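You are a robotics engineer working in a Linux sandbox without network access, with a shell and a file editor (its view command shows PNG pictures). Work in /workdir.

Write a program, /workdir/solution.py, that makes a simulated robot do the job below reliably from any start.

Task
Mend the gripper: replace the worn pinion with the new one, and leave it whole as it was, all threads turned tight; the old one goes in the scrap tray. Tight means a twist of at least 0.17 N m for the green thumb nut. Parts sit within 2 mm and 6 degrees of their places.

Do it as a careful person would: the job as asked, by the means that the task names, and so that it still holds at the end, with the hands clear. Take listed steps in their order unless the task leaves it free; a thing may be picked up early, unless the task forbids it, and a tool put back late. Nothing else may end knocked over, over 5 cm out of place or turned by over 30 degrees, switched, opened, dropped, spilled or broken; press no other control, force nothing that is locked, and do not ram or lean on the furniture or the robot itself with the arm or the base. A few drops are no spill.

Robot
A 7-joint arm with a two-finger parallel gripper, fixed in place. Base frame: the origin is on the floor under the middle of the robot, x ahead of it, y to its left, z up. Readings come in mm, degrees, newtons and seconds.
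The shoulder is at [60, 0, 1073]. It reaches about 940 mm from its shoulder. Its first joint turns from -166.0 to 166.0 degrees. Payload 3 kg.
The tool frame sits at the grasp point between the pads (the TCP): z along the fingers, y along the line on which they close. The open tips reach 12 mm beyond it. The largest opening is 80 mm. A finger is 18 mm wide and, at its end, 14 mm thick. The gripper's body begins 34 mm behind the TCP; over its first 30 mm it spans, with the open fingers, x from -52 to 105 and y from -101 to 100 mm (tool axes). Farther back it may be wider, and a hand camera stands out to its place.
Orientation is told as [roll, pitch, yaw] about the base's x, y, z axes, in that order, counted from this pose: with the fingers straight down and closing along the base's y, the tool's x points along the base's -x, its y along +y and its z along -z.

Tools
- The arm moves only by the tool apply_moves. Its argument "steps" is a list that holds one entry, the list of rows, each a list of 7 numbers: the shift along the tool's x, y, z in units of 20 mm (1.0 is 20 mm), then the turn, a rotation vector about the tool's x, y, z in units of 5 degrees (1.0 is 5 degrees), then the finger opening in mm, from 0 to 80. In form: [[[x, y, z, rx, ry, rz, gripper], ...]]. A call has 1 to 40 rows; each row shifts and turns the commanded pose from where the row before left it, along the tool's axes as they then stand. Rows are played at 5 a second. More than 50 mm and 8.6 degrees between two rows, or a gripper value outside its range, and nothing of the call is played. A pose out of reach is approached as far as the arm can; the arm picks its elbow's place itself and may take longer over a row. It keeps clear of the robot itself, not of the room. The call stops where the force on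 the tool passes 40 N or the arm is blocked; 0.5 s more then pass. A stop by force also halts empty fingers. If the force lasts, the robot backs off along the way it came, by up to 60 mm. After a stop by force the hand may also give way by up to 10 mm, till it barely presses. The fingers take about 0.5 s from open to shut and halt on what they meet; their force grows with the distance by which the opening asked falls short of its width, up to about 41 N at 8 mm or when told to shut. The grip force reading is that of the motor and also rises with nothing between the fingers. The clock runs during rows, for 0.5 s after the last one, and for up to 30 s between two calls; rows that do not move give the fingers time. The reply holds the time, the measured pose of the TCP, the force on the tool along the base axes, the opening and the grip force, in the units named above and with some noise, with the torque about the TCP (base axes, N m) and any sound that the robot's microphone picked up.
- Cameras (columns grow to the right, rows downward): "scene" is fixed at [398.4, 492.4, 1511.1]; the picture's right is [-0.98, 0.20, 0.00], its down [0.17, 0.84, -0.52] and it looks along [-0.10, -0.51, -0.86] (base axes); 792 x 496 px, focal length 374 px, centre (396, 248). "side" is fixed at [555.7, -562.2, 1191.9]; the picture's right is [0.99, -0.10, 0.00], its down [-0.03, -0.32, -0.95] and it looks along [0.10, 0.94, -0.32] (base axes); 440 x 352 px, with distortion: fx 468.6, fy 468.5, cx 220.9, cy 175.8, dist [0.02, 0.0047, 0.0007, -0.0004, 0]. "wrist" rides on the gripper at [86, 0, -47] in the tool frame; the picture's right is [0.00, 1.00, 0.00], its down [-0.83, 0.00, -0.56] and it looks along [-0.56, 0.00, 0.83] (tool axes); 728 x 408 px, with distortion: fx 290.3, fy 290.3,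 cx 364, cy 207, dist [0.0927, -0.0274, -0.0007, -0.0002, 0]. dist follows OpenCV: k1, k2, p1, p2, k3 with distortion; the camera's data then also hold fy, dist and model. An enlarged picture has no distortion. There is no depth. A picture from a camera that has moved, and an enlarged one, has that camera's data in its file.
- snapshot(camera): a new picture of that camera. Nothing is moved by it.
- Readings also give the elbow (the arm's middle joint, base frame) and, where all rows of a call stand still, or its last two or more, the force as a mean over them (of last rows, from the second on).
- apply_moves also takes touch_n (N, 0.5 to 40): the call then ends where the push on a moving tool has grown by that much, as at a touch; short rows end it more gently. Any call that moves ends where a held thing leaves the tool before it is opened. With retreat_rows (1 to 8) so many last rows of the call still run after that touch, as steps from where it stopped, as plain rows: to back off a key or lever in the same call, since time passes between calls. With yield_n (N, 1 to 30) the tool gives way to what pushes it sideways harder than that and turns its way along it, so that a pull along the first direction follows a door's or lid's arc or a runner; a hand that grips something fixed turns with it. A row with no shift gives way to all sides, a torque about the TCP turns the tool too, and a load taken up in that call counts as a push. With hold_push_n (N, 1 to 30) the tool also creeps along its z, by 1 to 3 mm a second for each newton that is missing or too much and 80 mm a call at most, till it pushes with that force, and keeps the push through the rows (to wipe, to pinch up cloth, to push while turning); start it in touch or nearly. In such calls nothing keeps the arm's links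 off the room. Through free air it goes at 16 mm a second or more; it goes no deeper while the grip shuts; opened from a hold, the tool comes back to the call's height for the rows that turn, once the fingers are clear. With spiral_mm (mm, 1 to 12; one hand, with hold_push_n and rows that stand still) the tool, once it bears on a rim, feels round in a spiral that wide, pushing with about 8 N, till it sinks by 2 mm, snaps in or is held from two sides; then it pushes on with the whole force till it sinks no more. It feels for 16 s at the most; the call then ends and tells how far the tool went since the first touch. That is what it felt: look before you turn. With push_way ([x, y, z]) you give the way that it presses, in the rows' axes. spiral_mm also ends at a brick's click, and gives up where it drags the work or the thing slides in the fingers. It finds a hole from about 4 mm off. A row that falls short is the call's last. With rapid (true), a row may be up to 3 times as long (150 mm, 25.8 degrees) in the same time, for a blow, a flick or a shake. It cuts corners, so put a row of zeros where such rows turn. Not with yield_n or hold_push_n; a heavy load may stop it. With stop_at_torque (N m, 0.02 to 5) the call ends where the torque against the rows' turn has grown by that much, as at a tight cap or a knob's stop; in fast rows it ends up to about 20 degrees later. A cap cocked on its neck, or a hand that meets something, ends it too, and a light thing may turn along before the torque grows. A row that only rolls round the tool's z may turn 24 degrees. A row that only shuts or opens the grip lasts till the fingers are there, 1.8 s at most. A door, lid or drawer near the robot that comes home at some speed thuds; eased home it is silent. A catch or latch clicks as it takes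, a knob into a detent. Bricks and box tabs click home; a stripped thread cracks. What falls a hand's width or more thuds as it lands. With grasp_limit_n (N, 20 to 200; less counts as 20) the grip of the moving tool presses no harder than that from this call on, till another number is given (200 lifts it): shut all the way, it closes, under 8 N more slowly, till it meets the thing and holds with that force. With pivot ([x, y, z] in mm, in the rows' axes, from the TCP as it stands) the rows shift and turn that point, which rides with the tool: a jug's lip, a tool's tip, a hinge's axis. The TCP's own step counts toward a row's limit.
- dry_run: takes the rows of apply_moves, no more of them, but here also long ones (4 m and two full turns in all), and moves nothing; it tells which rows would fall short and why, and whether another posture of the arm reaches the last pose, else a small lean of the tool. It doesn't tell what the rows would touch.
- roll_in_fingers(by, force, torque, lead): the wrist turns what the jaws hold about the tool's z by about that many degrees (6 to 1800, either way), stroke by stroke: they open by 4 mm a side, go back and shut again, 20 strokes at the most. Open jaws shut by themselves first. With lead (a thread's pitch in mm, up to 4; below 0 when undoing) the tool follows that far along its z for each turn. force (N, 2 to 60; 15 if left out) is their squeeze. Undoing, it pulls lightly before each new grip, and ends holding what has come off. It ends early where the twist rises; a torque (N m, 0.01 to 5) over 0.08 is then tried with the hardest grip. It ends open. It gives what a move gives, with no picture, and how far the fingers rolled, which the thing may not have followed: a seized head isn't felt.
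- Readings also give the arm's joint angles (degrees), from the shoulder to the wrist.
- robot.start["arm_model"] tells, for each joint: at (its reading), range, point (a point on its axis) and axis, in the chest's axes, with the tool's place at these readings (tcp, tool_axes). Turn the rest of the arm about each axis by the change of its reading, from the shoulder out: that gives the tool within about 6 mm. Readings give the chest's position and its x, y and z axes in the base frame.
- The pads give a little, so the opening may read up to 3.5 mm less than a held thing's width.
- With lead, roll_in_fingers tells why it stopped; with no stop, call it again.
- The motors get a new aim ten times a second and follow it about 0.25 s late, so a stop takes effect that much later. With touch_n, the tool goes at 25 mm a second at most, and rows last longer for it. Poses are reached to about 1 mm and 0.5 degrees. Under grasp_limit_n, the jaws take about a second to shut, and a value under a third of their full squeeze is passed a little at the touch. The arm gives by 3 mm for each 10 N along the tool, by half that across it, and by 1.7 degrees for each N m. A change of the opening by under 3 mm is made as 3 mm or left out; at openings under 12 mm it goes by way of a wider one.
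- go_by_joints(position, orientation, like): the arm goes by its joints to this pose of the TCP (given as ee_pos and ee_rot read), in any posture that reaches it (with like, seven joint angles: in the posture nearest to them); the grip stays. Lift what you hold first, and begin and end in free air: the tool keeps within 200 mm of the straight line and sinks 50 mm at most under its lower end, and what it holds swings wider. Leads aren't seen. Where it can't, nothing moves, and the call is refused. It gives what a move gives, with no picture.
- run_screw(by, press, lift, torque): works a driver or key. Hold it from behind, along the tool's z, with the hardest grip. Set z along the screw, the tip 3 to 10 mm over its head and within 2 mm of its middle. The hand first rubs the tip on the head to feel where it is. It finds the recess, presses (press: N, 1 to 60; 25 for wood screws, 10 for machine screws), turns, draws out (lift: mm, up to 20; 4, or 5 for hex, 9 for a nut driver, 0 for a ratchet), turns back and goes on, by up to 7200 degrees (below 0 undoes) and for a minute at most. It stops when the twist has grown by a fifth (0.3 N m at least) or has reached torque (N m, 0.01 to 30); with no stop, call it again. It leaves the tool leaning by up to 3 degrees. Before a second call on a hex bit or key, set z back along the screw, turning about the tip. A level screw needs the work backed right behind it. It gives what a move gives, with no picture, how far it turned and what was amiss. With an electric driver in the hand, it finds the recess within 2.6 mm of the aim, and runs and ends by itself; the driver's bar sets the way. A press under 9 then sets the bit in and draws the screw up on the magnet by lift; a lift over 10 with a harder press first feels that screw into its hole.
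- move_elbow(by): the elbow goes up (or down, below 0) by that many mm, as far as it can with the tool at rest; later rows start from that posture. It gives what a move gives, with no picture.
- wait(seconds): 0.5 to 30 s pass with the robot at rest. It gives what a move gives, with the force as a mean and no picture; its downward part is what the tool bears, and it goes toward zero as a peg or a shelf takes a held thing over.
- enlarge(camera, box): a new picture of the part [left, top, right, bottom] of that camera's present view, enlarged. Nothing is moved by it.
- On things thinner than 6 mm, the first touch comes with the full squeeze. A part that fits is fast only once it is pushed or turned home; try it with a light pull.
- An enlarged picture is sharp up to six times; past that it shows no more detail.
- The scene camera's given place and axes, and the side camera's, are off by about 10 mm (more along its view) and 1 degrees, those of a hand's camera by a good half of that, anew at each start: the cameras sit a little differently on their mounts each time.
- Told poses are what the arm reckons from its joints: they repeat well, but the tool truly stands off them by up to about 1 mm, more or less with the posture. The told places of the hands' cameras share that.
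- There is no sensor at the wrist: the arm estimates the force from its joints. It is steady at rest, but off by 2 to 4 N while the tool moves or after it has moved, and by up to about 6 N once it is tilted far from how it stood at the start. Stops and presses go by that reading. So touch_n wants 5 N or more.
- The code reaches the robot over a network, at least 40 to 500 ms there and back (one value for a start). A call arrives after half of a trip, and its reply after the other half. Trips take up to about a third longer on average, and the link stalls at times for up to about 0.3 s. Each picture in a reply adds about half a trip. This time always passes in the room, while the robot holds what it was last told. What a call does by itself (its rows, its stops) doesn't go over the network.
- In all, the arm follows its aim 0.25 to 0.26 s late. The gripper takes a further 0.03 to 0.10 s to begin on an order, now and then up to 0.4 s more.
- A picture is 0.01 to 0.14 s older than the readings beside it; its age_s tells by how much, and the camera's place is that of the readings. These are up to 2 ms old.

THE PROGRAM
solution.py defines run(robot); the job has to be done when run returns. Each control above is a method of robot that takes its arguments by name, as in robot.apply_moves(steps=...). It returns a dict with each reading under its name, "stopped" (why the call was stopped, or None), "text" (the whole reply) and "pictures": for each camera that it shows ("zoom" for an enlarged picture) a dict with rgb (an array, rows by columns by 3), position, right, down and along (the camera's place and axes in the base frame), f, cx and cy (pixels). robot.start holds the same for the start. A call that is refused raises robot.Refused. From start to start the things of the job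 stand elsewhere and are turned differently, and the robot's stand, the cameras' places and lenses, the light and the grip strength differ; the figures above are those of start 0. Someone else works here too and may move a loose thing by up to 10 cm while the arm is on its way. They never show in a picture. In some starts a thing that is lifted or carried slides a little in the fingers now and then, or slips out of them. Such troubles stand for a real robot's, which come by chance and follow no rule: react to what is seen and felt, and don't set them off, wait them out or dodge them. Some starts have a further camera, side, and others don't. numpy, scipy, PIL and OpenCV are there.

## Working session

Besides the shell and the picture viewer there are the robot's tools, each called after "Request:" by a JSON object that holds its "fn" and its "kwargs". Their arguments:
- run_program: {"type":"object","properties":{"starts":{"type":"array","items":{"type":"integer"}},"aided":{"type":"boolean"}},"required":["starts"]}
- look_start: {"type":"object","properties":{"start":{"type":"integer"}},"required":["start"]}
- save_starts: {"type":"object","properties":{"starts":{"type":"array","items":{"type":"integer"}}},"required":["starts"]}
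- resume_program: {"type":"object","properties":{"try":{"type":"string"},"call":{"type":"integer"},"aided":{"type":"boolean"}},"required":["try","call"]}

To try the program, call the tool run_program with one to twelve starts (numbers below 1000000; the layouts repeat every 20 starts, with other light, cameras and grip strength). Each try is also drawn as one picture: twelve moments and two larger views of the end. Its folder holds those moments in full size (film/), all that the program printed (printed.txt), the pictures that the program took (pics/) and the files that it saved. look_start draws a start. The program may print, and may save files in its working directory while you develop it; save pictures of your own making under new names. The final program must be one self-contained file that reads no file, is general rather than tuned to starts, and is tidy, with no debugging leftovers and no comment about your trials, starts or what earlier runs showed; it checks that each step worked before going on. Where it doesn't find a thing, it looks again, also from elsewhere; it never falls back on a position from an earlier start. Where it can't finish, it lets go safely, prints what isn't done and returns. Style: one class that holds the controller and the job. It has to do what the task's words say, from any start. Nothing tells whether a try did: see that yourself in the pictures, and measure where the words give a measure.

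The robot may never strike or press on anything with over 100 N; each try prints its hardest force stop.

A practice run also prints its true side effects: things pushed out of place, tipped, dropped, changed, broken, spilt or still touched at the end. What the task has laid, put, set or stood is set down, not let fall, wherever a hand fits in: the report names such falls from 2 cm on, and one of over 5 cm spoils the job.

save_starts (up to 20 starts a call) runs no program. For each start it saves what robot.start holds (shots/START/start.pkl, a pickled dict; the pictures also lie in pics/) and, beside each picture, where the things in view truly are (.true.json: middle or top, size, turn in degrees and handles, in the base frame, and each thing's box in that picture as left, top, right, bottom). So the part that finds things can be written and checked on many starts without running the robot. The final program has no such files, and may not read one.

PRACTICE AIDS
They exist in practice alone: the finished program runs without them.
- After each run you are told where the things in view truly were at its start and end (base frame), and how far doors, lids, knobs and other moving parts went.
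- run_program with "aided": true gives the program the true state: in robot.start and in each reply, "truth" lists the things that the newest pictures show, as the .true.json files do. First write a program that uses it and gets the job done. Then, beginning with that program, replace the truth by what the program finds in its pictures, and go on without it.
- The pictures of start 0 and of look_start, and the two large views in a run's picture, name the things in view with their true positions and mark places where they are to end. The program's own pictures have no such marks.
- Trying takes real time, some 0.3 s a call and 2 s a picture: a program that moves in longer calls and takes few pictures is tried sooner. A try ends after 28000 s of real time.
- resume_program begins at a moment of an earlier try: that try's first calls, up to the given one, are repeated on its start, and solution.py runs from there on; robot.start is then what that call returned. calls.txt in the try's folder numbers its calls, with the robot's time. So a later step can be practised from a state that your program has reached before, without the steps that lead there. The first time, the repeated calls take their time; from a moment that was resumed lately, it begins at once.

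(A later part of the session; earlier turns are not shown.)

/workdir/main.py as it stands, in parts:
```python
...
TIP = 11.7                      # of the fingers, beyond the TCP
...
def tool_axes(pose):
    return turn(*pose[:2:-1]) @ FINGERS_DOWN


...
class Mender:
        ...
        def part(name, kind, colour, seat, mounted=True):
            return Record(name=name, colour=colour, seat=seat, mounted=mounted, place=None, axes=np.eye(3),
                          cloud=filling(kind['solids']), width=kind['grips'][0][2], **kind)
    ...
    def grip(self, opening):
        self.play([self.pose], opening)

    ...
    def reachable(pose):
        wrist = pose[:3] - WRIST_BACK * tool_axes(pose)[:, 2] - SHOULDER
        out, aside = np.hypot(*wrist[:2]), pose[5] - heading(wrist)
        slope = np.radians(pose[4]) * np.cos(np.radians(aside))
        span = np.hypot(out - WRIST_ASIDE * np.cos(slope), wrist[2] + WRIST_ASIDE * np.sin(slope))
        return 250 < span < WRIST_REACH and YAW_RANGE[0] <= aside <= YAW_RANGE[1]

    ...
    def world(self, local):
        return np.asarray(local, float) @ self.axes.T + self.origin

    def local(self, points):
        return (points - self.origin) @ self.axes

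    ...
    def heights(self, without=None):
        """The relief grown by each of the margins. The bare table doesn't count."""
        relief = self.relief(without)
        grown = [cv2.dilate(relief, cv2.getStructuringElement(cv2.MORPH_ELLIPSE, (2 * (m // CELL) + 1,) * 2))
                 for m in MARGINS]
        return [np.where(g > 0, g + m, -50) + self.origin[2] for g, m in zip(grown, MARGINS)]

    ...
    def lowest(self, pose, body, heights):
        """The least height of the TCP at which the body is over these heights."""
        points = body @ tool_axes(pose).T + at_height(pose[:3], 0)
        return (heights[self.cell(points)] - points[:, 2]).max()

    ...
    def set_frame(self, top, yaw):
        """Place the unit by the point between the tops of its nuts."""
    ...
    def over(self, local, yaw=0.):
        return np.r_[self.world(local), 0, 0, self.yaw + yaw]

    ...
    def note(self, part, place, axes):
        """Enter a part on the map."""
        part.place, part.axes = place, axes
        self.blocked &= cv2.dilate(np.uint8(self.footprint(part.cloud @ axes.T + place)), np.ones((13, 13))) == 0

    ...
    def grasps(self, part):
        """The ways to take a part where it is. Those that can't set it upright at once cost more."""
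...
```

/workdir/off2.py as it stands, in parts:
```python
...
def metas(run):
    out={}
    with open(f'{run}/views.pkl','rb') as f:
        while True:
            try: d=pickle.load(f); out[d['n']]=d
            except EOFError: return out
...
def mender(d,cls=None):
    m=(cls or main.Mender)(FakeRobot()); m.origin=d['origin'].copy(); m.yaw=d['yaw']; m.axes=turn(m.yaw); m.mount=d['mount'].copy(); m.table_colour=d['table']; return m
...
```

Request:
{"fn": "run_program", "kwargs": {"starts": [21,22,23,24,29,30,31,32,33,36,37,39], "aided": true}}

```text
start 21: the program ran to its end; ended at 729 s after 356 calls; force stops 0; side effects: none; picture: runs/018_start21/film.png
truly, at the start (base frame, mm): gripper jaw middle [575.0, 221.0, 811.0], turned -45.0 degrees; gripper jaw middle [549.0, 225.0, 811.0], turned 135.0 degrees; pinion middle [436.0, 186.0, 731.0], turned 126.0 degrees; brass collar middle [562.0, 223.0, 804.0], turned -45.0 degrees; gripper bridge middle [562.0, 223.0, 810.0], turned -45.0 degrees; green thumb nut middle [528.0, 189.0, 822.0], turned -45.0 degrees; green thumb nut middle [596.0, 257.0, 822.0], turned -45.0 degrees; worn pinion middle [562.0, 223.0, 789.0], turned -45.0 degrees; scrap top [513.0, 98.0, 724.0], turned 95.0 degrees; scrap tray middle [513.0, 98.0, 734.0], turned 95.0 degrees; USB cable connector middle [629.0, -195.0, 723.0], turned -135.0 degrees; USB cable connector middle [704.0, -187.0, 723.0], turned 45.0 degrees; USB cable middle [707.0, -198.0, 722.0]
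truly, at the end (base frame, mm): gripper jaw middle [575.0, 221.0, 811.0], turned -45.0 degrees; gripper jaw middle [549.0, 225.0, 811.0], turned 135.0 degrees; pinion middle [562.0, 223.0, 789.0], turned -123.0 degrees; brass collar middle [562.0, 223.0, 804.0], turned -39.0 degrees; gripper bridge middle [563.0, 223.0, 810.0], turned -45.0 degrees; green thumb nut middle [528.0, 189.0, 822.0], turned 157.0 degrees; green thumb nut middle [596.0, 257.0, 822.0], turned 6.0 degrees; worn pinion middle [517.0, 98.0, 735.0], turned -156.0 degrees; scrap top [513.0, 98.0, 724.0], turned 95.0 degrees; scrap tray middle [513.0, 98.0, 734.0], turned 95.0 degrees; gripper leaflet middle [873.0, 372.0, 853.0], turned -54.0 degrees
The gripper is mended.
END calls 356 t 729 cpu 39

start 22: the program ran to its end; ended at 760 s after 377 calls; force stops 1, the hardest at 40 N; side effects: none; picture: runs/018_start22/film.png
truly, at the start (base frame, mm): gripper jaw middle [563.0, -251.0, 811.0], turned -90.0 degrees; gripper jaw middle [547.0, -229.0, 811.0], turned 90.0 degrees; pinion middle [648.0, -331.0, 731.0], turned -71.0 degrees; brass collar middle [555.0, -240.0, 804.0], turned -90.0 degrees; gripper bridge middle [555.0, -240.0, 810.0], turned -90.0 degrees; green thumb nut middle [507.0, -240.0, 822.0], turned -90.0 degrees; green thumb nut middle [603.0, -240.0, 822.0], turned -90.0 degrees; worn pinion middle [555.0, -240.0, 789.0], turned -90.0 degrees; scrap top [435.0, -198.0, 724.0], turned 36.0 degrees
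truly, at the end (base frame, mm): gripper jaw middle [563.0, -251.0, 811.0], turned -90.0 degrees; gripper jaw middle [547.0, -229.0, 811.0], turned 90.0 degrees; pinion middle [555.0, -240.0, 789.0], turned -91.0 degrees; gripper bridge middle [554.0, -240.0, 810.0], turned -90.0 degrees; green thumb nut middle [507.0, -240.0, 822.0], turned -11.0 degrees; green thumb nut middle [603.0, -240.0, 822.0], turned -61.0 degrees; worn pinion middle [434.0, -200.0, 735.0], turned -56.0 degrees; scrap top [435.0, -198.0, 724.0], turned 36.0 degrees; scrap tray middle [435.0, -198.0, 734.0], turned 36.0 degrees; gripper leaflet middle [875.0, -261.0, 853.0], turned -98.0 degrees
Trouble with the near nut: the hand met something.
The gripper is mended.
END calls 377 t 760 cpu 44

start 23: the program ran to its end; ended at 750 s after 381 calls; force stops 0; side effects: none; picture: runs/018_start23/film.png
truly, at the start (base frame, mm): gripper jaw middle [575.0, 362.0, 811.0], turned -45.0 degrees; gripper jaw middle [549.0, 367.0, 811.0], turned 135.0 degrees; pinion middle [514.0, 511.0, 731.0], turned 136.0 degrees; brass collar middle [562.0, 364.0, 804.0], turned -45.0 degrees; gripper bridge middle [562.0, 364.0, 810.0], turned -45.0 degrees; green thumb nut middle [528.0, 330.0, 822.0], turned -45.0 degrees; green thumb nut middle [596.0, 398.0, 822.0], turned -45.0 degrees; worn pinion middle [562.0, 364.0, 789.0], turned -45.0 degrees; scrap top [493.0, 251.0, 724.0], turned 3.0 degrees; scrap tray middle [493.0, 251.0, 734.0], turned 3.0 degrees
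truly, at the end (base frame, mm): gripper jaw middle [575.0, 362.0, 811.0], turned -45.0 degrees; gripper jaw middle [549.0, 367.0, 811.0], turned 135.0 degrees; pinion middle [562.0, 365.0, 789.0], turned -148.0 degrees; brass collar middle [562.0, 364.0, 804.0], turned -38.0 degrees; gripper bridge middle [562.0, 364.0, 810.0], turned -45.0 degrees; green thumb nut middle [528.0, 330.0, 822.0], turned -12.0 degrees; green thumb nut middle [596.0, 398.0, 822.0], turned 180.0 degrees; worn pinion middle [494.0, 251.0, 735.0], turned -84.0 degrees; scrap top [493.0, 251.0, 724.0], turned 3.0 degrees; gripper leaflet middle [648.0, 599.0, 853.0], turned -45.0 degrees; scrap tray middle [493.0, 251.0, 734.0], turned 3.0 degrees
The gripper is mended.
END calls 381 t 750 cpu 68

start 24: the program ran to its end; ended at 458 s after 217 calls; force stops 0; side effects: none; picture: runs/018_start24/film.png
truly, at the start (base frame, mm): gripper jaw middle [646.0, 220.0, 811.0], turned -45.0 degrees; gripper jaw middle [620.0, 225.0, 811.0], turned 135.0 degrees; pinion middle [746.0, 169.0, 731.0], turned 63.0 degrees; gripper bridge middle [633.0, 223.0, 810.0], turned -45.0 degrees; green thumb nut middle [599.0, 189.0, 822.0], turned -45.0 degrees; green thumb nut middle [667.0, 257.0, 822.0], turned -45.0 degrees; worn pinion middle [633.0, 223.0, 789.0], turned -45.0 degrees; scrap top [803.0, 81.0, 724.0], turned -45.0 degrees; USB cable connector middle [699.0, -195.0, 723.0], turned -135.0 degrees; USB cable connector middle [775.0, -187.0, 723.0], turned 45.0 degrees
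truly, at the end (base frame, mm): gripper jaw middle [646.0, 220.0, 811.0], turned -45.0 degrees; gripper jaw middle [620.0, 225.0, 811.0], turned 135.0 degrees; pinion middle [718.0, 243.0, 731.0], turned 63.0 degrees; brass collar middle [520.0, 149.0, 724.0], turned -139.0 degrees; gripper bridge middle [463.0, 297.0, 740.0], turned -49.0 degrees; green thumb nut middle [588.0, 104.0, 726.0], turned -104.0 degrees; green thumb nut middle [769.0, 263.0, 726.0], turned 13.0 degrees; worn pinion middle [808.0, 81.0, 735.0], turned -109.0 degrees; scrap top [803.0, 81.0, 724.0], turned -45.0 degrees; gripper leaflet middle [923.0, 399.0, 853.0], turned -26.0 degrees; scrap tray middle [803.0, 81.0, 734.0], turned -45.0 degrees
Trouble with the new pinion: there is no room to take it.
Trouble with the new pinion: there is no room to take it.
Trouble with the new pinion: there is no room to take it.
Trouble with the new pinion: there is no room to take it.
Stopped: the troubles with the new pinion did not end.
Not done: fit the new pinion, fit the collar, fit the bridge, fit the near nut, fit the far nut
END calls 217 t 458 cpu 75

start 29: the program ran to its end; ended at 676 s after 346 calls; force stops 0; side effects: none; picture: runs/018_start29/film.png
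truly, at the start (base frame, mm): gripper jaw middle [575.0, 291.0, 811.0], turned -45.0 degrees; gripper jaw middle [549.0, 296.0, 811.0], turned 135.0 degrees; pinion middle [520.0, 459.0, 731.0], turned 164.0 degrees; brass collar middle [562.0, 294.0, 804.0], turned -45.0 degrees; gripper bridge middle [562.0, 294.0, 810.0], turned -45.0 degrees; green thumb nut middle [528.0, 260.0, 822.0], turned -45.0 degrees; green thumb nut middle [596.0, 328.0, 822.0], turned -45.0 degrees; worn pinion middle [562.0, 294.0, 789.0], turned -45.0 degrees; scrap top [732.0, 152.0, 724.0], turned -45.0 degrees; scrap tray middle [732.0, 152.0, 734.0], turned -45.0 degrees; gripper leaflet middle [699.0, 537.0, 853.0], turned -31.0 degrees
truly, at the end (base frame, mm): gripper jaw middle [575.0, 291.0, 811.0], turned -45.0 degrees; gripper jaw middle [549.0, 296.0, 811.0], turned 135.0 degrees; pinion middle [562.0, 294.0, 789.0], turned -97.0 degrees; brass collar middle [562.0, 294.0, 804.0], turned -34.0 degrees; gripper bridge middle [562.0, 294.0, 810.0], turned -45.0 degrees; green thumb nut middle [528.0, 260.0, 822.0], turned -9.0 degrees; green thumb nut middle [596.0, 328.0, 822.0], turned 138.0 degrees; worn pinion middle [736.0, 151.0, 735.0], turned -110.0 degrees; scrap top [732.0, 152.0, 724.0], turned -45.0 degrees; gripper leaflet middle [699.0, 537.0, 853.0], turned -31.0 degrees; scrap tray middle [732.0, 152.0, 734.0], turned -45.0 degrees
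The gripper is mended.
END calls 346 t 676 cpu 38

start 30: the program ran to its end; ended at 708 s after 351 calls; force stops 0; side effects: none; picture: runs/018_start30/film.png
truly, at the start (base frame, mm): gripper jaw middle [681.0, 327.0, 811.0], turned -45.0 degrees; gripper jaw middle [655.0, 331.0, 811.0], turned 135.0 degrees; pinion middle [523.0, 354.0, 731.0], turned 58.0 degrees; brass collar middle [668.0, 329.0, 804.0], turned -45.0 degrees; gripper bridge middle [668.0, 329.0, 810.0], turned -45.0 degrees; green thumb nut middle [634.0, 295.0, 822.0], turned -45.0 degrees; green thumb nut middle [702.0, 363.0, 822.0], turned -45.0 degrees; worn pinion middle [668.0, 329.0, 789.0], turned -45.0 degrees; scrap top [653.0, 211.0, 724.0], turned -52.0 degrees
truly, at the end (base frame, mm): gripper jaw middle [681.0, 327.0, 811.0], turned -45.0 degrees; gripper jaw middle [655.0, 331.0, 811.0], turned 135.0 degrees; pinion middle [668.0, 329.0, 789.0], turned -173.0 degrees; brass collar middle [668.0, 329.0, 804.0], turned 109.0 degrees; gripper bridge middle [668.0, 329.0, 810.0], turned -45.0 degrees; green thumb nut middle [634.0, 295.0, 822.0], turned -18.0 degrees; green thumb nut middle [702.0, 363.0, 822.0], turned 50.0 degrees; worn pinion middle [656.0, 211.0, 735.0], turned -121.0 degrees; scrap top [653.0, 211.0, 724.0], turned -52.0 degrees; scrap tray middle [653.0, 211.0, 734.0], turned -52.0 degrees; gripper leaflet middle [879.0, 494.0, 853.0], turned -28.0 degrees
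The gripper is mended.
END calls 351 t 708 cpu 39

start 31: the program ran to its end; ended at 747 s after 353 calls; force stops 0; side effects: none; picture: runs/018_start31/film.png
truly, at the start (base frame, mm): gripper jaw middle [613.0, -251.0, 811.0], turned -90.0 degrees; gripper jaw middle [597.0, -229.0, 811.0], turned 90.0 degrees; pinion middle [592.0, -364.0, 731.0], turned -17.0 degrees; gripper bridge middle [605.0, -240.0, 810.0], turned -90.0 degrees; green thumb nut middle [557.0, -240.0, 822.0], turned -90.0 degrees; green thumb nut middle [653.0, -240.0, 822.0], turned -90.0 degrees; worn pinion middle [605.0, -240.0, 789.0], turned -90.0 degrees; scrap top [625.0, -460.0, 724.0], turned -90.0 degrees; gripper leaflet middle [874.0, -164.0, 853.0], turned -89.0 degrees
truly, at the end (base frame, mm): gripper jaw middle [613.0, -251.0, 811.0], turned -90.0 degrees; gripper jaw middle [597.0, -229.0, 811.0], turned 90.0 degrees; pinion middle [605.0, -240.0, 789.0], turned 39.0 degrees; gripper bridge middle [606.0, -240.0, 810.0], turned -90.0 degrees; green thumb nut middle [557.0, -240.0, 822.0], turned -58.0 degrees; green thumb nut middle [653.0, -240.0, 822.0], turned 86.0 degrees; worn pinion middle [627.0, -464.0, 735.0], turned -154.0 degrees; scrap top [625.0, -460.0, 724.0], turned -90.0 degrees; gripper leaflet middle [874.0, -164.0, 853.0], turned -89.0 degrees; scrap tray middle [625.0, -460.0, 734.0], turned -90.0 degrees
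The gripper is mended.
END calls 353 t 747 cpu 38

start 32: the program ran to its end; ended at 723 s after 372 calls; force stops 0; side effects: none; picture: runs/018_start32/film.png
truly, at the start (base frame, mm): gripper jaw middle [611.0, 397.0, 811.0], turned -45.0 degrees; gripper jaw middle [584.0, 402.0, 811.0], turned 135.0 degrees; pinion middle [482.0, 447.0, 731.0], turned -83.0 degrees; brass collar middle [597.0, 400.0, 804.0], turned -45.0 degrees; gripper bridge middle [597.0, 400.0, 810.0], turned -45.0 degrees; green thumb nut middle [563.0, 366.0, 822.0], turned -45.0 degrees; green thumb nut middle [631.0, 434.0, 822.0], turned -45.0 degrees; worn pinion middle [597.0, 400.0, 789.0], turned -45.0 degrees; scrap top [539.0, 313.0, 724.0], turned -38.0 degrees; scrap tray middle [539.0, 313.0, 734.0], turned -38.0 degrees
truly, at the end (base frame, mm): gripper jaw middle [611.0, 397.0, 811.0], turned -45.0 degrees; gripper jaw middle [584.0, 402.0, 811.0], turned 135.0 degrees; pinion middle [598.0, 400.0, 789.0], turned 33.0 degrees; brass collar middle [598.0, 400.0, 804.0], turned -23.0 degrees; gripper bridge middle [597.0, 400.0, 810.0], turned -45.0 degrees; green thumb nut middle [563.0, 366.0, 822.0], turned 86.0 degrees; green thumb nut middle [631.0, 434.0, 822.0], turned -2.0 degrees; worn pinion middle [538.0, 304.0, 735.0], turned -104.0 degrees; scrap top [539.0, 313.0, 724.0], turned -38.0 degrees; scrap tray middle [539.0, 313.0, 734.0], turned -38.0 degrees; gripper leaflet middle [873.0, 514.0, 853.0], turned -31.0 degrees
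The gripper is mended.
END calls 372 t 723 cpu 45

start 33: the program ran to its end; ended at 749 s after 370 calls; force stops 0; side effects: none; picture: runs/018_start33/film.png
truly, at the start (base frame, mm): gripper jaw middle [646.0, 362.0, 811.0], turned -45.0 degrees; gripper jaw middle [620.0, 366.0, 811.0], turned 135.0 degrees; pinion middle [536.0, 390.0, 731.0], turned -163.0 degrees; gripper bridge middle [633.0, 364.0, 810.0], turned -45.0 degrees; green thumb nut middle [599.0, 330.0, 822.0], turned -45.0 degrees; green thumb nut middle [667.0, 398.0, 822.0], turned -45.0 degrees; worn pinion middle [633.0, 364.0, 789.0], turned -45.0 degrees; scrap top [803.0, 223.0, 724.0], turned -45.0 degrees; USB cable connector middle [699.0, -53.0, 723.0], turned -135.0 degrees; USB cable connector middle [775.0, -46.0, 723.0], turned 45.0 degrees; USB cable middle [778.0, -56.0, 722.0]
truly, at the end (base frame, mm): gripper jaw middle [646.0, 362.0, 811.0], turned -45.0 degrees; gripper jaw middle [620.0, 366.0, 811.0], turned 135.0 degrees; pinion middle [633.0, 364.0, 789.0], turned -19.0 degrees; gripper bridge middle [633.0, 364.0, 810.0], turned -45.0 degrees; green thumb nut middle [599.0, 330.0, 822.0], turned -19.0 degrees; green thumb nut middle [667.0, 398.0, 822.0], turned -12.0 degrees; worn pinion middle [807.0, 221.0, 735.0], turned -78.0 degrees; scrap top [803.0, 223.0, 724.0], turned -45.0 degrees; gripper leaflet middle [721.0, 566.0, 853.0], turned -42.0 degrees; scrap tray middle [803.0, 223.0, 734.0], turned -45.0 degrees
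The gripper is mended.
END calls 370 t 749 cpu 42

start 36: the program ran to its end; ended at 357 s after 182 calls; force stops 0; side effects: none; picture: runs/018_start36/film.png
truly, at the start (base frame, mm): gripper jaw middle [575.0, 291.0, 811.0], turned -45.0 degrees; gripper jaw middle [549.0, 296.0, 811.0], turned 135.0 degrees; pinion middle [479.0, 323.0, 731.0], turned -115.0 degrees; gripper bridge middle [562.0, 294.0, 810.0], turned -45.0 degrees; green thumb nut middle [528.0, 260.0, 822.0], turned -45.0 degrees; green thumb nut middle [596.0, 328.0, 822.0], turned -45.0 degrees; worn pinion middle [562.0, 294.0, 789.0], turned -45.0 degrees; scrap top [732.0, 152.0, 724.0], turned -45.0 degrees
truly, at the end (base frame, mm): gripper jaw middle [575.0, 291.0, 811.0], turned -45.0 degrees; gripper jaw middle [549.0, 296.0, 811.0], turned 135.0 degrees; pinion middle [479.0, 323.0, 731.0], turned -115.0 degrees; brass collar middle [561.0, 151.0, 724.0], turned -59.0 degrees; gripper bridge middle [483.0, 457.0, 740.0], turned -40.0 degrees; green thumb nut middle [471.0, 196.0, 726.0], turned -147.0 degrees; green thumb nut middle [709.0, 277.0, 726.0], turned -5.0 degrees; worn pinion middle [732.0, 154.0, 735.0], turned -110.0 degrees; scrap top [732.0, 152.0, 724.0], turned -45.0 degrees; gripper leaflet middle [733.0, 535.0, 853.0], turned -44.0 degrees; scrap tray middle [732.0, 152.0, 734.0], turned -45.0 degrees
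Trouble with the new pinion: there is no room to take it.
Trouble with the new pinion: there is no room to take it.
Trouble with the new pinion: there is no room to take it.
Trouble with the new pinion: there is no room to take it.
Stopped: the troubles with the new pinion did not end.
Not done: fit the new pinion, fit the collar, fit the bridge, fit the near nut, fit the far nut
END calls 182 t 357 cpu 42

start 37: the program ran to its end; ended at 530 s after 222 calls; force stops 0; side effects: none; picture: runs/018_start37/film.png
truly, at the start (base frame, mm): gripper jaw middle [717.0, 362.0, 811.0], turned -45.0 degrees; gripper jaw middle [690.0, 366.0, 811.0], turned 135.0 degrees; pinion middle [698.0, 218.0, 731.0], turned -86.0 degrees; gripper bridge middle [704.0, 364.0, 810.0], turned -45.0 degrees; green thumb nut middle [670.0, 330.0, 822.0], turned -45.0 degrees; green thumb nut middle [738.0, 398.0, 822.0], turned -45.0 degrees; worn pinion middle [704.0, 364.0, 789.0], turned -45.0 degrees; scrap top [873.0, 223.0, 724.0], turned -45.0 degrees
truly, at the end (base frame, mm): gripper jaw middle [717.0, 362.0, 811.0], turned -45.0 degrees; gripper jaw middle [690.0, 366.0, 811.0], turned 135.0 degrees; pinion middle [698.0, 218.0, 731.0], turned -86.0 degrees; brass collar middle [568.0, 336.0, 724.0], turned -130.0 degrees; gripper bridge middle [534.0, 437.0, 740.0], turned -50.0 degrees; green thumb nut middle [613.0, 267.0, 726.0], turned -147.0 degrees; green thumb nut middle [669.0, 505.0, 726.0], turned 123.0 degrees; worn pinion middle [782.0, 166.0, 731.0], turned -102.0 degrees; scrap top [873.0, 223.0, 724.0], turned -45.0 degrees; scrap tray middle [873.0, 223.0, 734.0], turned -45.0 degrees; USB cable connector middle [770.0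, -53.0, 723.0], turned -135.0 degrees; USB cable connector middle [846.0, -46.0, 723.0], turned 45.0 degrees; USB cable middle [849.0, -56.0, 722.0]; gripper leaflet middle [931.0, 512.0, 853.0], turned -64.0 degrees; ream of paper middle [1131.0, 99.0, 746.0], turned -145.0 degrees
Trouble with the worn pinion: a pose is out of reach.
Trouble with the worn pinion: a pose is out of reach.
Trouble with the worn pinion: a pose is out of reach.
Trouble with the worn pinion: a pose is out of reach.
Stopped: the troubles with the worn pinion did not end.
Not done: remove the worn pinion, fit the new pinion, fit the collar, fit the bridge, fit the near nut, fit the far nut
END calls 222 t 530 cpu 40

start 39: the program ran to its end; ended at 704 s after 354 calls; force stops 0; side effects: none; picture: runs/018_start39/film.png
truly, at the start (base frame, mm): gripper jaw middle [646.0, 433.0, 811.0], turned -45.0 degrees; gripper jaw middle [620.0, 437.0, 811.0], turned 135.0 degrees; pinion middle [524.0, 626.0, 731.0], turned -91.0 degrees; brass collar middle [633.0, 435.0, 804.0], turned -45.0 degrees; gripper bridge middle [633.0, 435.0, 810.0], turned -45.0 degrees; green thumb nut middle [599.0, 401.0, 822.0], turned -45.0 degrees; green thumb nut middle [667.0, 469.0, 822.0], turned -45.0 degrees; worn pinion middle [633.0, 435.0, 789.0], turned -45.0 degrees; scrap top [803.0, 294.0, 724.0], turned -45.0 degrees
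truly, at the end (base frame, mm): gripper jaw middle [646.0, 433.0, 811.0], turned -45.0 degrees; gripper jaw middle [620.0, 437.0, 811.0], turned 135.0 degrees; pinion middle [633.0, 435.0, 789.0], turned 58.0 degrees; brass collar middle [633.0, 435.0, 804.0], turned -99.0 degrees; gripper bridge middle [633.0, 435.0, 810.0], turned -45.0 degrees; green thumb nut middle [599.0, 401.0, 822.0], turned -8.0 degrees; green thumb nut middle [667.0, 469.0, 822.0], turned -12.0 degrees; worn pinion middle [794.0, 304.0, 735.0], turned -53.0 degrees; scrap top [803.0, 294.0, 724.0], turned -45.0 degrees; gripper leaflet middle [877.0, 562.0, 853.0], turned -43.0 degrees; scrap tray middle [803.0, 294.0, 734.0], turned -45.0 degrees
The gripper is mended.
END calls 354 t 704 cpu 34
```

```bash
cd /workdir; grep -n -B12 -A14 TROUBLE runs/018_start22/log.txt | cut -c1-260; echo ------; grep -n -B25 -m1 TROUBLE runs/018_start24/log.txt | cut -c1-260; echo ------; grep -n -B12 -m1 TROUBLE runs/018_start36/log.txt | cut -c1-260; echo -----; grep -n -B12 -A5 -m2 TROUBLE runs/018_start37/log.txt | cut -c1-360
```

```text
47-#39 63s travel<jaw_places [10.3 -0.6 185.3] [-0.1 -0.3 0.1] F[0.8 0.4 -0.4] Mz0.05 w49.6 g0 
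48-#40 look jaw_places<mend
49-   match jaw_places v40 at[-0.00 -48.74 124.00] d[-0.00 -0.44 0.00] yaw 0.0 score 0.57 
50-   match jaw_places v40 at[-0.00 48.77 124.00] d[-0.00 0.47 0.00] yaw 0.0 score 0.54 
51-   jaw_places -> [-48.74 48.77]
52-   TRUTH jaw 7.3 -11.0 90.4 y-0 t0; jaw -8.7 11.0 90.4 y180 t0; pinion 92.2 -91.1 10.4 y19 t0; bridge -0.7 -0.0 89.4 y-0 t0; nut -48.7 -0.0 101.4 y-0 t0; nut 47.3 -0.1 101.4 y-0 t0; pinion -0.7 -0.0 68.4 y-0 t0; tray -120.7 42.0 13.4 y126 t0
53-== remove near nut
54-#41 67s travel<reach_in [-47.8 0.4 149.7] [0.0 -0.1 -122.3] F[0.5 0.0 0.5] Mz-0.04 w32.6 g0 
55-#42 68s travel<reach_in [-47.9 0.2 140.8] [0.0 -0.1 -122.2] F[0.0 0.2 0.6] Mz0.14 w32.6 g0 
56-#43 70s feel<reach_in [-47.5 -0.1 116.3] [0.0 -0.1 -122.2] F[0.1 0.5 1.3] Mz0.1 w32.6 g0 
57-#44 72s feel<reach_in [-47.4 0.6 111.1] [0.0 -0.1 -122.2] F[0.5 0.1 0.9] Mz0.22 w32.6 g0 
58-#45 72s spin<unscrew [-47.7 0.8 110.5] [-0.1 -0.1 -122.2] F[0.2 0.4 1.4] Mz0.14 w23.0 g42 stops so far: 1, the hardest at 40 N stopped in row 1: the force on the tool passed its limit at 40 N (the readings are from after the stop); the commanded pose is now
59:TROUBLE remove near nut the hand met something
60-== free_hand 
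61-#46 73s grip<free_hand [-47.7 0.8 110.5] [-0.1 -0.1 -122.2] F[0.3 0.2 1.3] Mz0.13 w33.0 g0 stops so far: 1, the hardest at 40 N
62-#47 76s feel<free_hand [-48.2 0.8 140.3] [-0.1 -0.1 -122.2] F[1.2 -0.5 -0.4] Mz-0.35 w33.0 g0 stops so far: 1, the hardest at 40 N
63-== look_at_seat near nut
64-#48 80s travel<look_at_seat [-48.4 -0.3 156.8] [0.1 0.1 0.3] F[0.1 0.2 -1.0] Mz-0.16 w50.0 g0 stops so far: 1, the hardest at 40 N
65-#49 look look_at_seat<persist
66-   match look_at_seat v49 at[-48.00 -0.22 109.41] d[0.00 -0.22 -5.59] yaw 0.0 score 0.45 col 0.95 err[0.7 -0.2 1.5] tilt0
67-   look_at_seat -> 0.40625
68-   TRUTH jaw 7.3 -11.0 90.4 y-0 t0; jaw -8.7 11.0 90.4 y180 t0; pinion 92.2 -91.1 10.4 y19 t0; bridge -0.7 -0.0 89.4 y-0 t0; nut -48.7 -0.0 101.4 y-0 t0; nut 47.3 -0.1 101.4 y-0 t0; pinion -0.7 -0.0 68.4 y-0 t0; tray -120.7 42.0 13.4 y126 t0
69-== remove near nut
70-#50 84s travel<reach_in [-48.1 -0.3 135.4] [0.1 0.0 -122.2] F[0.5 -0.5 0.6] Mz0.04 w33.0 g0 stops so far: 1, the hardest at 40 N
71-#51 86s feel<reach_in [-48.0 -0.6 116.6] [0.1 0.0 -122.2] F[-0.2 -1.0 0.3] Mz-0.13 w33.0 g0 stops so far: 1, the hardest at 40 N
72-#52 87s feel<reach_in [-47.6 -0.0 111.5] [0.1 0.0 -122.2] F[0.9 -0.3 -0.6] Mz0.12 w33.0 g0 stops so far: 1, the hardest at 40 N
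73-#53 91s spin<unscrew [-48.1 -0.2 112.3] [-0.2 0.1 155.8] F[0.3 1.1 3.0] Mz0.1 w23.0 g42 stops so far: 1, the hardest at 40 N
------
220-#175 look take_overviews<locate
221-== candidates new pinion
222-   candidates -> ['68 -50 11', '176 78 11', '-8 -370 11']
223-== survey new pinion
224-#176 362s travel<look_down [109.4 -70.9 149.1] [0.0 0.1 19.7] F[-0.5 0.3 -0.2] Mz0.15 w50.0 g0 
225-#177 364s travel<look_down [110.1 -70.7 119.2] [0.0 0.0 19.7] F[-0.2 0.4 0.0] Mz0.13 w50.0 g0 
226-#178 look look_down<survey
227-#179 366s travel<look_down [110.1 -70.7 131.9] [0.0 0.0 19.7] F[-0.6 1.2 0.9] Mz0.11 w50.0 g0 
228-#180 368s travel<look_down [92.5 41.5 137.6] [0.0 0.0 -60.6] F[0.0 1.2 0.9] Mz0.1 w50.0 g0 
229-#181 look look_down<survey
230-#182 370s travel<look_down [92.3 41.5 150.2] [0.0 0.0 -60.5] F[0.3 0.6 0.5] Mz0.1 w50.0 g0 
231-#183 375s travel<look_down [24.5 -94.4 167.3] [0.0 -0.1 90.0] F[-0.5 0.7 1.6] Mz0.12 w50.0 g0 
232-#184 look look_down<survey
233-#185 377s travel<look_down [32.9 -101.7 167.0] [0.0 0.0 99.7] F[0.2 0.0 1.3] Mz0.14 w50.0 g0 
234-#186 look look_down<survey
235-#187 380s travel<look_down [77.8 -81.9 133.1] [0.0 -0.2 149.9] F[0.7 0.5 0.6] Mz0.11 w50.0 g0 
236-#188 381s travel<look_down [77.2 -81.7 125.9] [0.0 -0.2 149.8] F[-0.7 -0.3 0.6] Mz0.11 w50.0 g0 
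237-#189 look look_down<survey
238-   SHAPE new pinion views [178, 181, 184, 186, 189] from[68.0 -46.0 15.6] at[74.6 -45.7 11.1] tilt 2 x[-0.99 -0.10 -0.03] score 0.29 true pinion err[0.3 0.3 0.3] tilt0 cpu 28
239-#190 410s travel<look_down [77.6 -81.4 132.3] [0.0 -0.2 149.8] F[-1.6 -0.7 1.3] Mz0.17 w50.0 g0 
240-#191 413s travel<look_down [109.3 -11.8 132.2] [0.0 0.0 90.2] F[-0.9 -0.4 0.8] Mz0.32 w50.0 g0 
241-#192 414s travel<look_down [109.2 -11.7 121.1] [0.0 0.0 90.3] F[-0.5 0.5 0.6] Mz0.32 w50.0 g0 
242-#193 look look_down<inspect
243-   match inspect v193 at[74.28 -46.04 22.00] d[0.00 -0.27 0.00] yaw 4.8 score 0.58 col 0.87 err[-0.0 -0.0 0.2] tilt0 yawerr -0.4
244-   survey -> True
245:TROUBLE fit new pinion there is no room to take it
------
191-#157 315s travel<jaw_places [10.1 -0.1 184.8] [0.2 0.1 45.0] F[0.6 -2.2 -1.1] Mz-0.08 w49.9 g0 
192-#158 look jaw_places<restore_jaws
193-   match jaw_places v158 at[0.00 -48.18 124.00] d[0.00 0.12 0.00] yaw 0.0 score 0.58 
194-   match jaw_places v158 at[-0.00 48.46 124.00] d[-0.00 0.16 0.00] yaw 0.0 score 0.58 
195-   jaw_places -> [-48.18 48.46]
196-   TRUTH jaw 8.4 -10.7 91.1 y0 t0; jaw -6.5 11.2 91.1 y-180 t0; pinion -37.0 79.8 11.1 y-70 t0; bridge 60.4 171.8 20.1 y5 t0; nut -132.3 -4.5 6.1 y-102 t0; nut 93.4 -115.2 6.1 y40 t0; pinion 22.9 -218.5 15.1 y-65 t0; tray 21.5 -220.0 14.1 y0 t0
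197-== pick new pinion
198-== locate new pinion
199-#159 317s travel<look_down [-7.8 113.3 149.7] [0.0 0.2 87.4] F[0.1 -1.3 -0.1] Mz-0.21 w49.9 g0 
200-#160 318s travel<look_down [-7.8 113.6 120.5] [0.0 0.2 87.3] F[0.4 -1.1 1.2] Mz-0.15 w49.9 g0 
201-#161 look look_down<inspect
202-   match inspect v161 at[-38.07 79.98 22.00] d[5.93 -0.02 0.00] yaw 6.7 score 0.60 col 0.88 err[-1.1 0.2 -0.1] tilt0 yawerr -0.5
203:TROUBLE fit new pinion there is no room to take it
-----
166-#137 346s travel<reach_in [-115.6 75.5 131.3] [-0.2 -0.1 49.6] F[0.2 0.0 -0.5] Mz-0.13 w29.0 g0 
167-#138 350s travel<reach_in [0.3 -0.2 131.0] [0.0 -0.4 134.9] F[-0.3 1.4 1.0] Mz0.06 w25.9 g0 
168-#139 352s feel<reach_in [-0.1 -0.1 90.5] [0.0 -0.3 134.8] F[-0.4 -0.1 0.4] Mz-0.13 w25.9 g0 
169-#140 354s feel<reach_in [0.1 -0.0 83.9] [0.0 -0.4 134.8] F[0.3 -0.1 -0.5] Mz0.04 w25.9 g0 
170-#141 356s grip<take [0.6 0.1 84.2] [0.0 -0.3 134.8] F[1.2 0.8 -0.5] Mz0.04 w16.1 g39 
171-#142 359s feel<raise_clear [0.1 -0.3 122.0] [0.0 -0.3 134.8] F[-0.9 0.6 -0.4] Mz-0.04 w16.1 g39 
172-== scrap 
173-#143 361s travel<look_down [-0.4 -0.2 165.6] [0.0 -0.4 134.8] F[0.5 -0.6 -0.3] Mz0.04 w16.1 g39 
174-#144 363s travel<look_down [18.7 -156.1 172.7] [0.0 20.2 135.1] F[0.8 -0.4 -0.3] Mz-0.01 w16.1 g39 
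175-#145 look look_down<look_at_tray
176-   PUT worn pinion [18.1 -216.9 33.5] [0.0 -16.0 29.4] tilt 16
177-#146 369s travel<put_down [18.1 -165.4 156.1] [0.0 14.1 118.3] F[0.7 -0.9 -0.5] Mz0.08 w16.1 g39 out of reach, approached as far as the arm can: row 3 (row 3: the arm is stretched; short by 6.0 mm and 6.0 degrees)
178:TROUBLE remove worn pinion a pose is out of reach
179-== free_hand 
180-#147 373s feel<raise_clear [17.4 -165.1 194.0] [-0.1 14.1 118.4] F[-1.2 0.0 -0.8] Mz-0.01 w16.1 g39 
181-== lay_aside 
182-   PUT worn pinion [-84.0 -195.9 26.3] [0.0 0.0 119.4] tilt 0
183-#148 376s travel<put_down [-84.5 -196.2 75.2] [0.0 0.1 119.1] F[-1.0 -0.1 -1.2] Mz-0.14 w16.1 g39 
--
200-   GRASP worn pinion [-83.5 -196.1 26.5] [0.0 0.0 132.8] grip -5,16 straight True cost 19 cpu 0.4
201-#160 398s travel<pick [-83.4 -195.8 45.2] [0.1 0.0 132.9] F[-0.8 -0.1 0.1] Mz-0.01 w30.1 g0 
202-#161 399s feel<pick [-83.4 -195.9 34.3] [0.1 0.0 132.9] F[-0.8 0.1 -0.6] Mz0.06 w30.1 g0 
203-#162 402s feel<pick [-82.9 -196.1 26.6] [0.1 0.1 132.9] F[-1.5 0.4 -0.5] Mz0.13 w30.1 g0 
204-#163 look pick<scrap
205-   match pick v163 at[-83.43 -196.30 22.00] d[0.09 -0.22 0.00] yaw -15.9 score 0.42 col 0.85 err[-1.7 -0.5 -0.1] tilt0 yawerr -0.0
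206-#164 404s grip<take [-82.9 -196.1 26.8] [0.1 0.1 132.9] F[-1.6 0.4 -0.6] Mz0.13 w15.7 g40 
207-#165 406s travel<look_down [-83.0 -196.0 76.3] [0.1 0.0 132.9] F[-0.4 -0.8 -1.3] Mz0.01 w15.7 g39 
208-#166 408s travel<look_down [19.7 -155.6 173.0] [-0.2 20.0 135.4] F[-1.0 0.3 -1.0] Mz-0.12 w15.7 g39 
209-#167 look look_down<look_at_tray
210-   PUT worn pinion [17.6 -217.6 34.2] [0.0 -16.0 39.4] tilt 16
211-#168 413s travel<put_down [18.1 -166.6 156.5] [-0.1 13.8 118.7] F[-1.5 -0.6 -1.3] Mz-0.06 w15.7 g39 out of reach, approached as far as the arm can: row 3 (row 3: the arm is stretched; short by 7.0 mm and 6.0 degrees)
212:TROUBLE remove worn pinion a pose is out of reach
213-== free_hand 
214-#169 417s feel<raise_clear [17.4 -166.0 194.2] [-0.2 13.8 118.7] F[0.1 0.8 0.2] Mz-0.05 w15.7 g39 
215-== lay_aside 
216-   PUT worn pinion [-84.0 -196.0 26.8] [0.0 0.0 119.4] tilt 0
217-#170 420s travel<put_down [-83.4 -196.2 74.9] [0.0 -0.1 119.2] F[-0.7 1.0 0.3] Mz-0.1 w15.7 g39 
```

```bash
cd /workdir && grep -h "GRASP\|PUT" runs/*_start16/log.txt | tail -12 | cut -c1-200; ls -d runs/*_start16; cat > t7.py <<'E'
from off2 import *
import time, collections
def setup(run,n=None):
    M=metas(run); d=M[n or max(M)]; m=mender(d); m.set_frame(m.world([0,0,109]),m.yaw)
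    for p,(name,mounted,place,axes) in zip(m.parts,d['parts']): p.mounted,p.place,p.axes=mounted,place,axes
    m.pose=m.over([0,0,200]); return m
def why(m,part):
    H=m.heights(part); cloud = part.cloud @ part.axes.T + part.place
    swept = np.vstack([cloud - rise * Z for rise in range(0, 31, 6)]); C=collections.Counter(); rows=[]
    for g in m.grasps(part):
        axes = tool_axes(g.pose); x, y, z = ((swept - g.pose[:3]) @ axes).T
        struck = ((abs(x) < 10.5) & (z < TIP + 1) & (z > -40) & ((abs(y) > g.grip[2] / 2 + 3) | (z < -31))).any()
        floor=(g.body @ axes[2]).min() + g.pose[2] > m.origin[2] + 1
        short=m.lowest(g.pose,g.body,H[0])-g.pose[2]
        C[(m.reachable(g.pose),not struck,floor,short<=0)]+=1
        if m.reachable(g.pose) and floor: rows.append((round(short,1),struck,g.grip[0],g.pose[3:].round(),m.local(g.pose[:3]).round(1)))
    print(C); rows.sort(key=lambda r:r[0])
    for r in rows[:12]: print(r)
if __name__=='__main__':
    m=setup('runs/018_start36'); m.note(m.new,m.world([-38,80,22]),m.axes); print(m.yaw); why(m,m.new)
    m=setup('runs/018_start24'); m.note(m.new,m.world([74,-46,22]),m.axes); print(m.yaw); why(m,m.new)
E
python t7.py
```

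```text
runs/010_start16
runs/013_start16
runs/015_start16
44.905204470854734
Counter({(np.True_, True, np.False_, np.False_): 969, (np.True_, False, np.True_, np.False_): 814, (np.True_, True, np.True_, np.False_): 113, (np.True_, False, np.True_, np.True_): 17, (np.False_, False, np.True_, np.False_): 8, (np.False_, True, np.False_, np.False_): 8, (np.True_, True, np.False_, np.True_): 3})
(np.float64(-15.1), np.True_, -5, array([  0.,  40., 138.]), array([-38.2,  83.9,  21.6]))
(np.float64(-13.2), np.True_, -5, array([  0.,  40., 138.]), array([-38.2,  85.1,  23.1]))
(np.float64(-12.5), np.True_, -5, array([  0.,  40., 148.]), array([-39.1,  85. ,  23.1]))
(np.float64(-11.5), np.True_, -5, array([  0., -21., -12.]), array([-39.6,  82.4,  24.5]))
(np.float64(-11.5), np.True_, -5, array([  0., -21.,  -2.]), array([-39.9,  82.1,  24.5]))
(np.float64(-10.0), np.True_, -5, array([  0., -21.,   8.]), array([-40.3,  81.7,  24.5]))
(np.float64(-9.7), np.True_, -5, array([  0., -21., -12.]), array([-39.2,  81.8,  22.6]))
(np.float64(-8.2), np.True_, -5, array([  0., -21.,  -2.]), array([-39.5,  81.6,  22.6]))
(np.float64(-8.1), np.True_, -5, array([  0., -21.,   8.]), array([-39.7,  81.3,  22.6]))
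(np.float64(-5.3), np.True_, -5, array([  0., -21.,  -2.]), array([-38.7,  80.8,  19.8]))
(np.float64(-5.3), np.True_, -5, array([  0., -21.,   8.]), array([-38.9,  80.7,  19.8]))
(np.float64(-4.9), np.True_, -5, array([  0.,  40., 148.]), array([-38.4,  81.9,  19.3]))
44.988704623723436
Counter({(np.True_, True, np.False_, np.False_): 840, (np.True_, False, np.True_, np.False_): 695, (np.False_, True, np.False_, np.False_): 115, (np.True_, True, np.True_, np.False_): 112, (np.False_, False, np.True_, np.False_): 67, (np.False_, False, np.True_, np.True_): 61, (np.False_, True, np.False_, np.True_): 19, (np.True_, False, np.True_, np.True_): 17, (np.True_, True, np.False_, np.True_): 6})
(np.float64(-17.5), np.True_, -5, array([  0., -21., 200.]), array([ 76.6, -47.2,  24.5]))
(np.float64(-16.0), np.True_, -5, array([  0., -21., 190.]), array([ 76.4, -47.6,  24.5]))
(np.float64(-14.5), np.True_, -5, array([  0., -21., 180.]), array([ 76. , -48. ,  24.5]))
(np.float64(-14.1), np.True_, -5, array([  0., -21., 190.]), array([ 75.8, -47.2,  22.6]))
(np.float64(-14.1), np.True_, -5, array([  0., -21., 200.]), array([ 76. , -46.9,  22.6]))
(np.float64(-12.6), np.True_, -5, array([  0., -21., 180.]), array([ 75.5, -47.5,  22.6]))
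(np.float64(-11.3), np.True_, -5, array([  0., -21., 200.]), array([ 75. , -46.4,  19.8]))
(np.float64(-11.2), np.True_, -5, array([  0., -16., 190.]), array([ 75.8, -47.3,  24.7]))
(np.float64(-9.8), np.True_, -5, array([  0., -21., 180.]), array([ 74.8, -46.8,  19.8]))
(np.float64(-9.8), np.True_, -5, array([  0., -21., 190.]), array([ 74.9, -46.6,  19.8]))
(np.float64(-9.3), np.True_, -5, array([  0., -16., 190.]), array([ 75.4, -46.9,  22.8]))
(np.float64(-8.8), np.True_, -5, array([  0., -16., 180.]), array([ 75.6, -47.6,  24.7]))
```

```bash
cd /workdir && for s in 1 4 7 9 11 14; do echo "--- $s"; grep -h "SHAPE\|DROP" runs/017_start$s/log.txt | cut -c1-200 | head -9; done; ls runs/017_start1/*.jpg | grep '/s' | tr '\n' ' '
```

```text
--- 1
DROP ('bridge', 'off') -1.5 -66.0 177.2
   SHAPE bridge views [138, 141, 144, 148, 151] from[43.9 -206.0 27.3] at[33.9 -211.3 19.9] tilt 2 x[-0.85 -0.52 -0.02] score 0.17 true gripper bridge err[-0.2 -0.7 0.5] tilt0 cpu 26
DROP ('collar', 'on') 11.2 -23.9 151.4
   SHAPE collar views [264, 266, 268, 270, 272] from[10.4 -29.2 77.0] at[8.7 -24.1 73.1] tilt 106 x[0.55 -0.50 -0.67] score 0.15 true brass collar err[-0.0 -0.2 1.7] tilt29 cpu 4
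   SHAPE collar views [276, 278, 280, 282, 284] from[10.8 -28.3 77.5] at[8.5 -23.6 72.7] tilt 148 x[-0.85 -0.09 -0.52] score 0.18 true brass collar err[-0.2 0.3 1.3] tilt29 cpu 2
   SHAPE collar views [288, 290, 292, 294, 296] from[10.5 -27.8 77.2] at[8.4 -23.8 72.4] tilt 147 x[-0.70 0.54 -0.47] score 0.18 true brass collar err[-0.3 0.1 1.0] tilt29 cpu 2
--- 4
DROP ('bridge', 'off') -16.7 42.0 177.3
   SHAPE bridge views [134, 136, 138, 140, 142] from[49.9 354.1 24.4] at[97.8 352.6 16.2] tilt 82 x[0.99 -0.12 0.01] score -0.07 true gripper bridge err[108.6 320.3 -70.0] tilt90 cpu 15
   SHAPE bridge views [144, 146, 148, 150, 152] from[135.9 352.1 9.8] at[96.5 348.7 18.9] tilt 122 x[1.00 -0.02 -0.05] score -0.03 true gripper bridge err[107.3 316.3 -67.3] tilt90 cpu 17
   SHAPE bridge views [187, 189, 191, 193, 195] from[-10.5 25.0 90.1] at[-10.1 33.3 86.6] tilt 93 x[0.97 -0.23 0.03] score 0.10 true gripper bridge err[0.8 1.0 0.4] tilt90 cpu 12
   SHAPE bridge views [203, 205, 207, 209, 211] from[49.9 352.1 24.4] at[95.3 348.7 18.9] tilt 121 x[-1.00 0.00 -0.05] score -0.09 true gripper bridge err[106.1 316.4 -67.3] tilt90 cpu 14
   SHAPE bridge views [213, 215, 217, 219, 221] from[135.8 354.1 4.0] at[110.2 349.1 18.9] tilt 122 x[1.00 -0.01 -0.01] score 0.02 true gripper bridge err[121.1 316.8 -67.3] tilt90 cpu 19
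   SHAPE bridge views [257, 259, 261, 263, 265] from[-10.5 25.0 90.1] at[-10.3 33.9 86.0] tilt 93 x[-0.97 0.22 -0.01] score 0.11 true gripper bridge err[0.5 1.6 -0.2] tilt90 cpu 18
   SHAPE bridge views [279, 281, 283, 285, 287] from[49.9 354.1 24.4] at[25.1 349.1 18.8] tilt 122 x[-1.00 -0.01 -0.02] score -0.10 true gripper bridge err[36.0 316.8 -67.4] tilt90 cpu 12
   SHAPE bridge views [289, 291, 293, 295, 297] from[117.8 350.1 30.2] at[97.7 352.2 21.2] tilt 62 x[1.00 -0.02 0.00] score 0.02 true gripper bridge err[108.5 319.8 -65.0] tilt90 cpu 23
--- 7
DROP ('far nut', 'off') 59.9 -30.8 134.1
   SHAPE far nut views [121, 125, 127, 129, 131] from[57.9 -36.1 9.5] at[60.2 -30.2 11.0] tilt 173 x[-0.36 0.93 -0.06] score 0.61 true green thumb nut err[0.0 0.1 5.5] tilt0 cpu 3
   SHAPE far nut views [136, 140, 143, 145, 148] from[64.4 -36.5 9.8] at[60.2 -30.2 7.4] tilt 8 x[-0.22 0.97 -0.08] score 0.61 true green thumb nut err[0.1 0.2 1.9] tilt0 cpu 5
--- 9
DROP ('far nut', 'off') 50.7 -4.2 135.0
   SHAPE far nut views [121, 123, 125, 127, 129] from[22.0 -143.9 6.8] at[25.0 -150.2 6.3] tilt 179 x[-0.94 0.33 0.01] score 0.50 true green thumb nut err[-0.4 0.7 6.0] tilt180 cpu 3
   SHAPE far nut views [133, 136, 140, 142, 146] from[18.8 -150.2 4.0] at[25.2 -149.6 3.6] tilt 1 x[0.61 0.80 0.02] score 0.57 true green thumb nut err[-0.2 1.3 3.3] tilt180 cpu 3
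--- 11
DROP ('far nut', 'off') 51.9 -9.1 135.2
   SHAPE far nut views [120, 122, 124, 127, 129] from[194.3 -156.3 4.0] at[199.5 -159.9 6.9] tilt 175 x[0.96 -0.27 -0.09] score 0.65 true green thumb nut err[-0.7 0.6 0.6] tilt180 cpu 4
   SHAPE far nut views [134, 137, 139, 141, 143] from[195.1 -155.5 4.0] at[197.8 -159.8 5.3] tilt 1 x[0.17 0.99 -0.00] score 0.62 true green thumb nut err[-2.5 0.8 -1.0] tilt180 cpu 3
--- 14
DROP ('far nut', 'off') 47.7 2.9 149.7
   SHAPE far nut views [120, 123, 126, 128, 132] from[57.9 170.0 6.7] at[65.4 170.6 6.6] tilt 177 x[-0.47 0.88 0.04] score 0.63 true green thumb nut err[0.2 -0.3 1.0] tilt180 cpu 3
   SHAPE far nut views [138, 141, 143, 147, 149] from[59.1 170.6 4.0] at[65.2 170.7 6.1] tilt 180 x[1.00 0.05 -0.00] score 0.63 true green thumb nut err[0.0 -0.1 0.5] tilt180 cpu 3
   SHAPE far nut views [155, 158, 160, 164, 166] from[59.0 170.7 4.0] at[65.2 170.8 6.5] tilt 179 x[0.94 0.33 -0.02] score 0.63 true green thumb nut err[0.0 0.0 0.9] tilt180 cpu 2
runs/017_start1/s151.jpg runs/017_start1/s272.jpg runs/017_start1/s284.jpg runs/017_start1/s296.jpg 
```

```bash
cd /workdir && python mont.py v/a.jpg 1 2000 0.7 runs/017_start1/s284.jpg runs/017_start9/s146.jpg runs/017_start7/s131.jpg runs/017_start4/s195.jpg; cat mont.py
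```

```text
import sys,cv2,numpy as np
# usage: mont.py out cols width gamma files...
out,cols,w,gam=sys.argv[1],int(sys.argv[2]),int(sys.argv[3]),float(sys.argv[4])
ims=[]
for f in sys.argv[5:]:
    i=cv2.imread(f); i=cv2.resize(i,(w,int(i.shape[0]*w/i.shape[1])),interpolation=cv2.INTER_AREA if w<i.shape[1] else cv2.INTER_CUBIC)
    i=(255*(i/255.)**gam).astype(np.uint8)
    cv2.putText(i,f.split('/')[-1][:-4] if len(set(x.split('/')[1] for x in sys.argv[5:] if '/' in x))<2 else f.split('/')[1][4:]+' '+f.split('/')[-1][:-4],(4,14),0,0.45,(255,255,0),1); ims.append(i)
h=max(i.shape[0] for i in ims)
ims=[np.pad(i,((0,h-i.shape[0]),(0,0),(0,0))) for i in ims]
while len(ims)%cols: ims.append(np.zeros_like(ims[0]))
cv2.imwrite(out,np.vstack([np.hstack(ims[r:r+cols]) for r in range(0,len(ims),cols)]))
```

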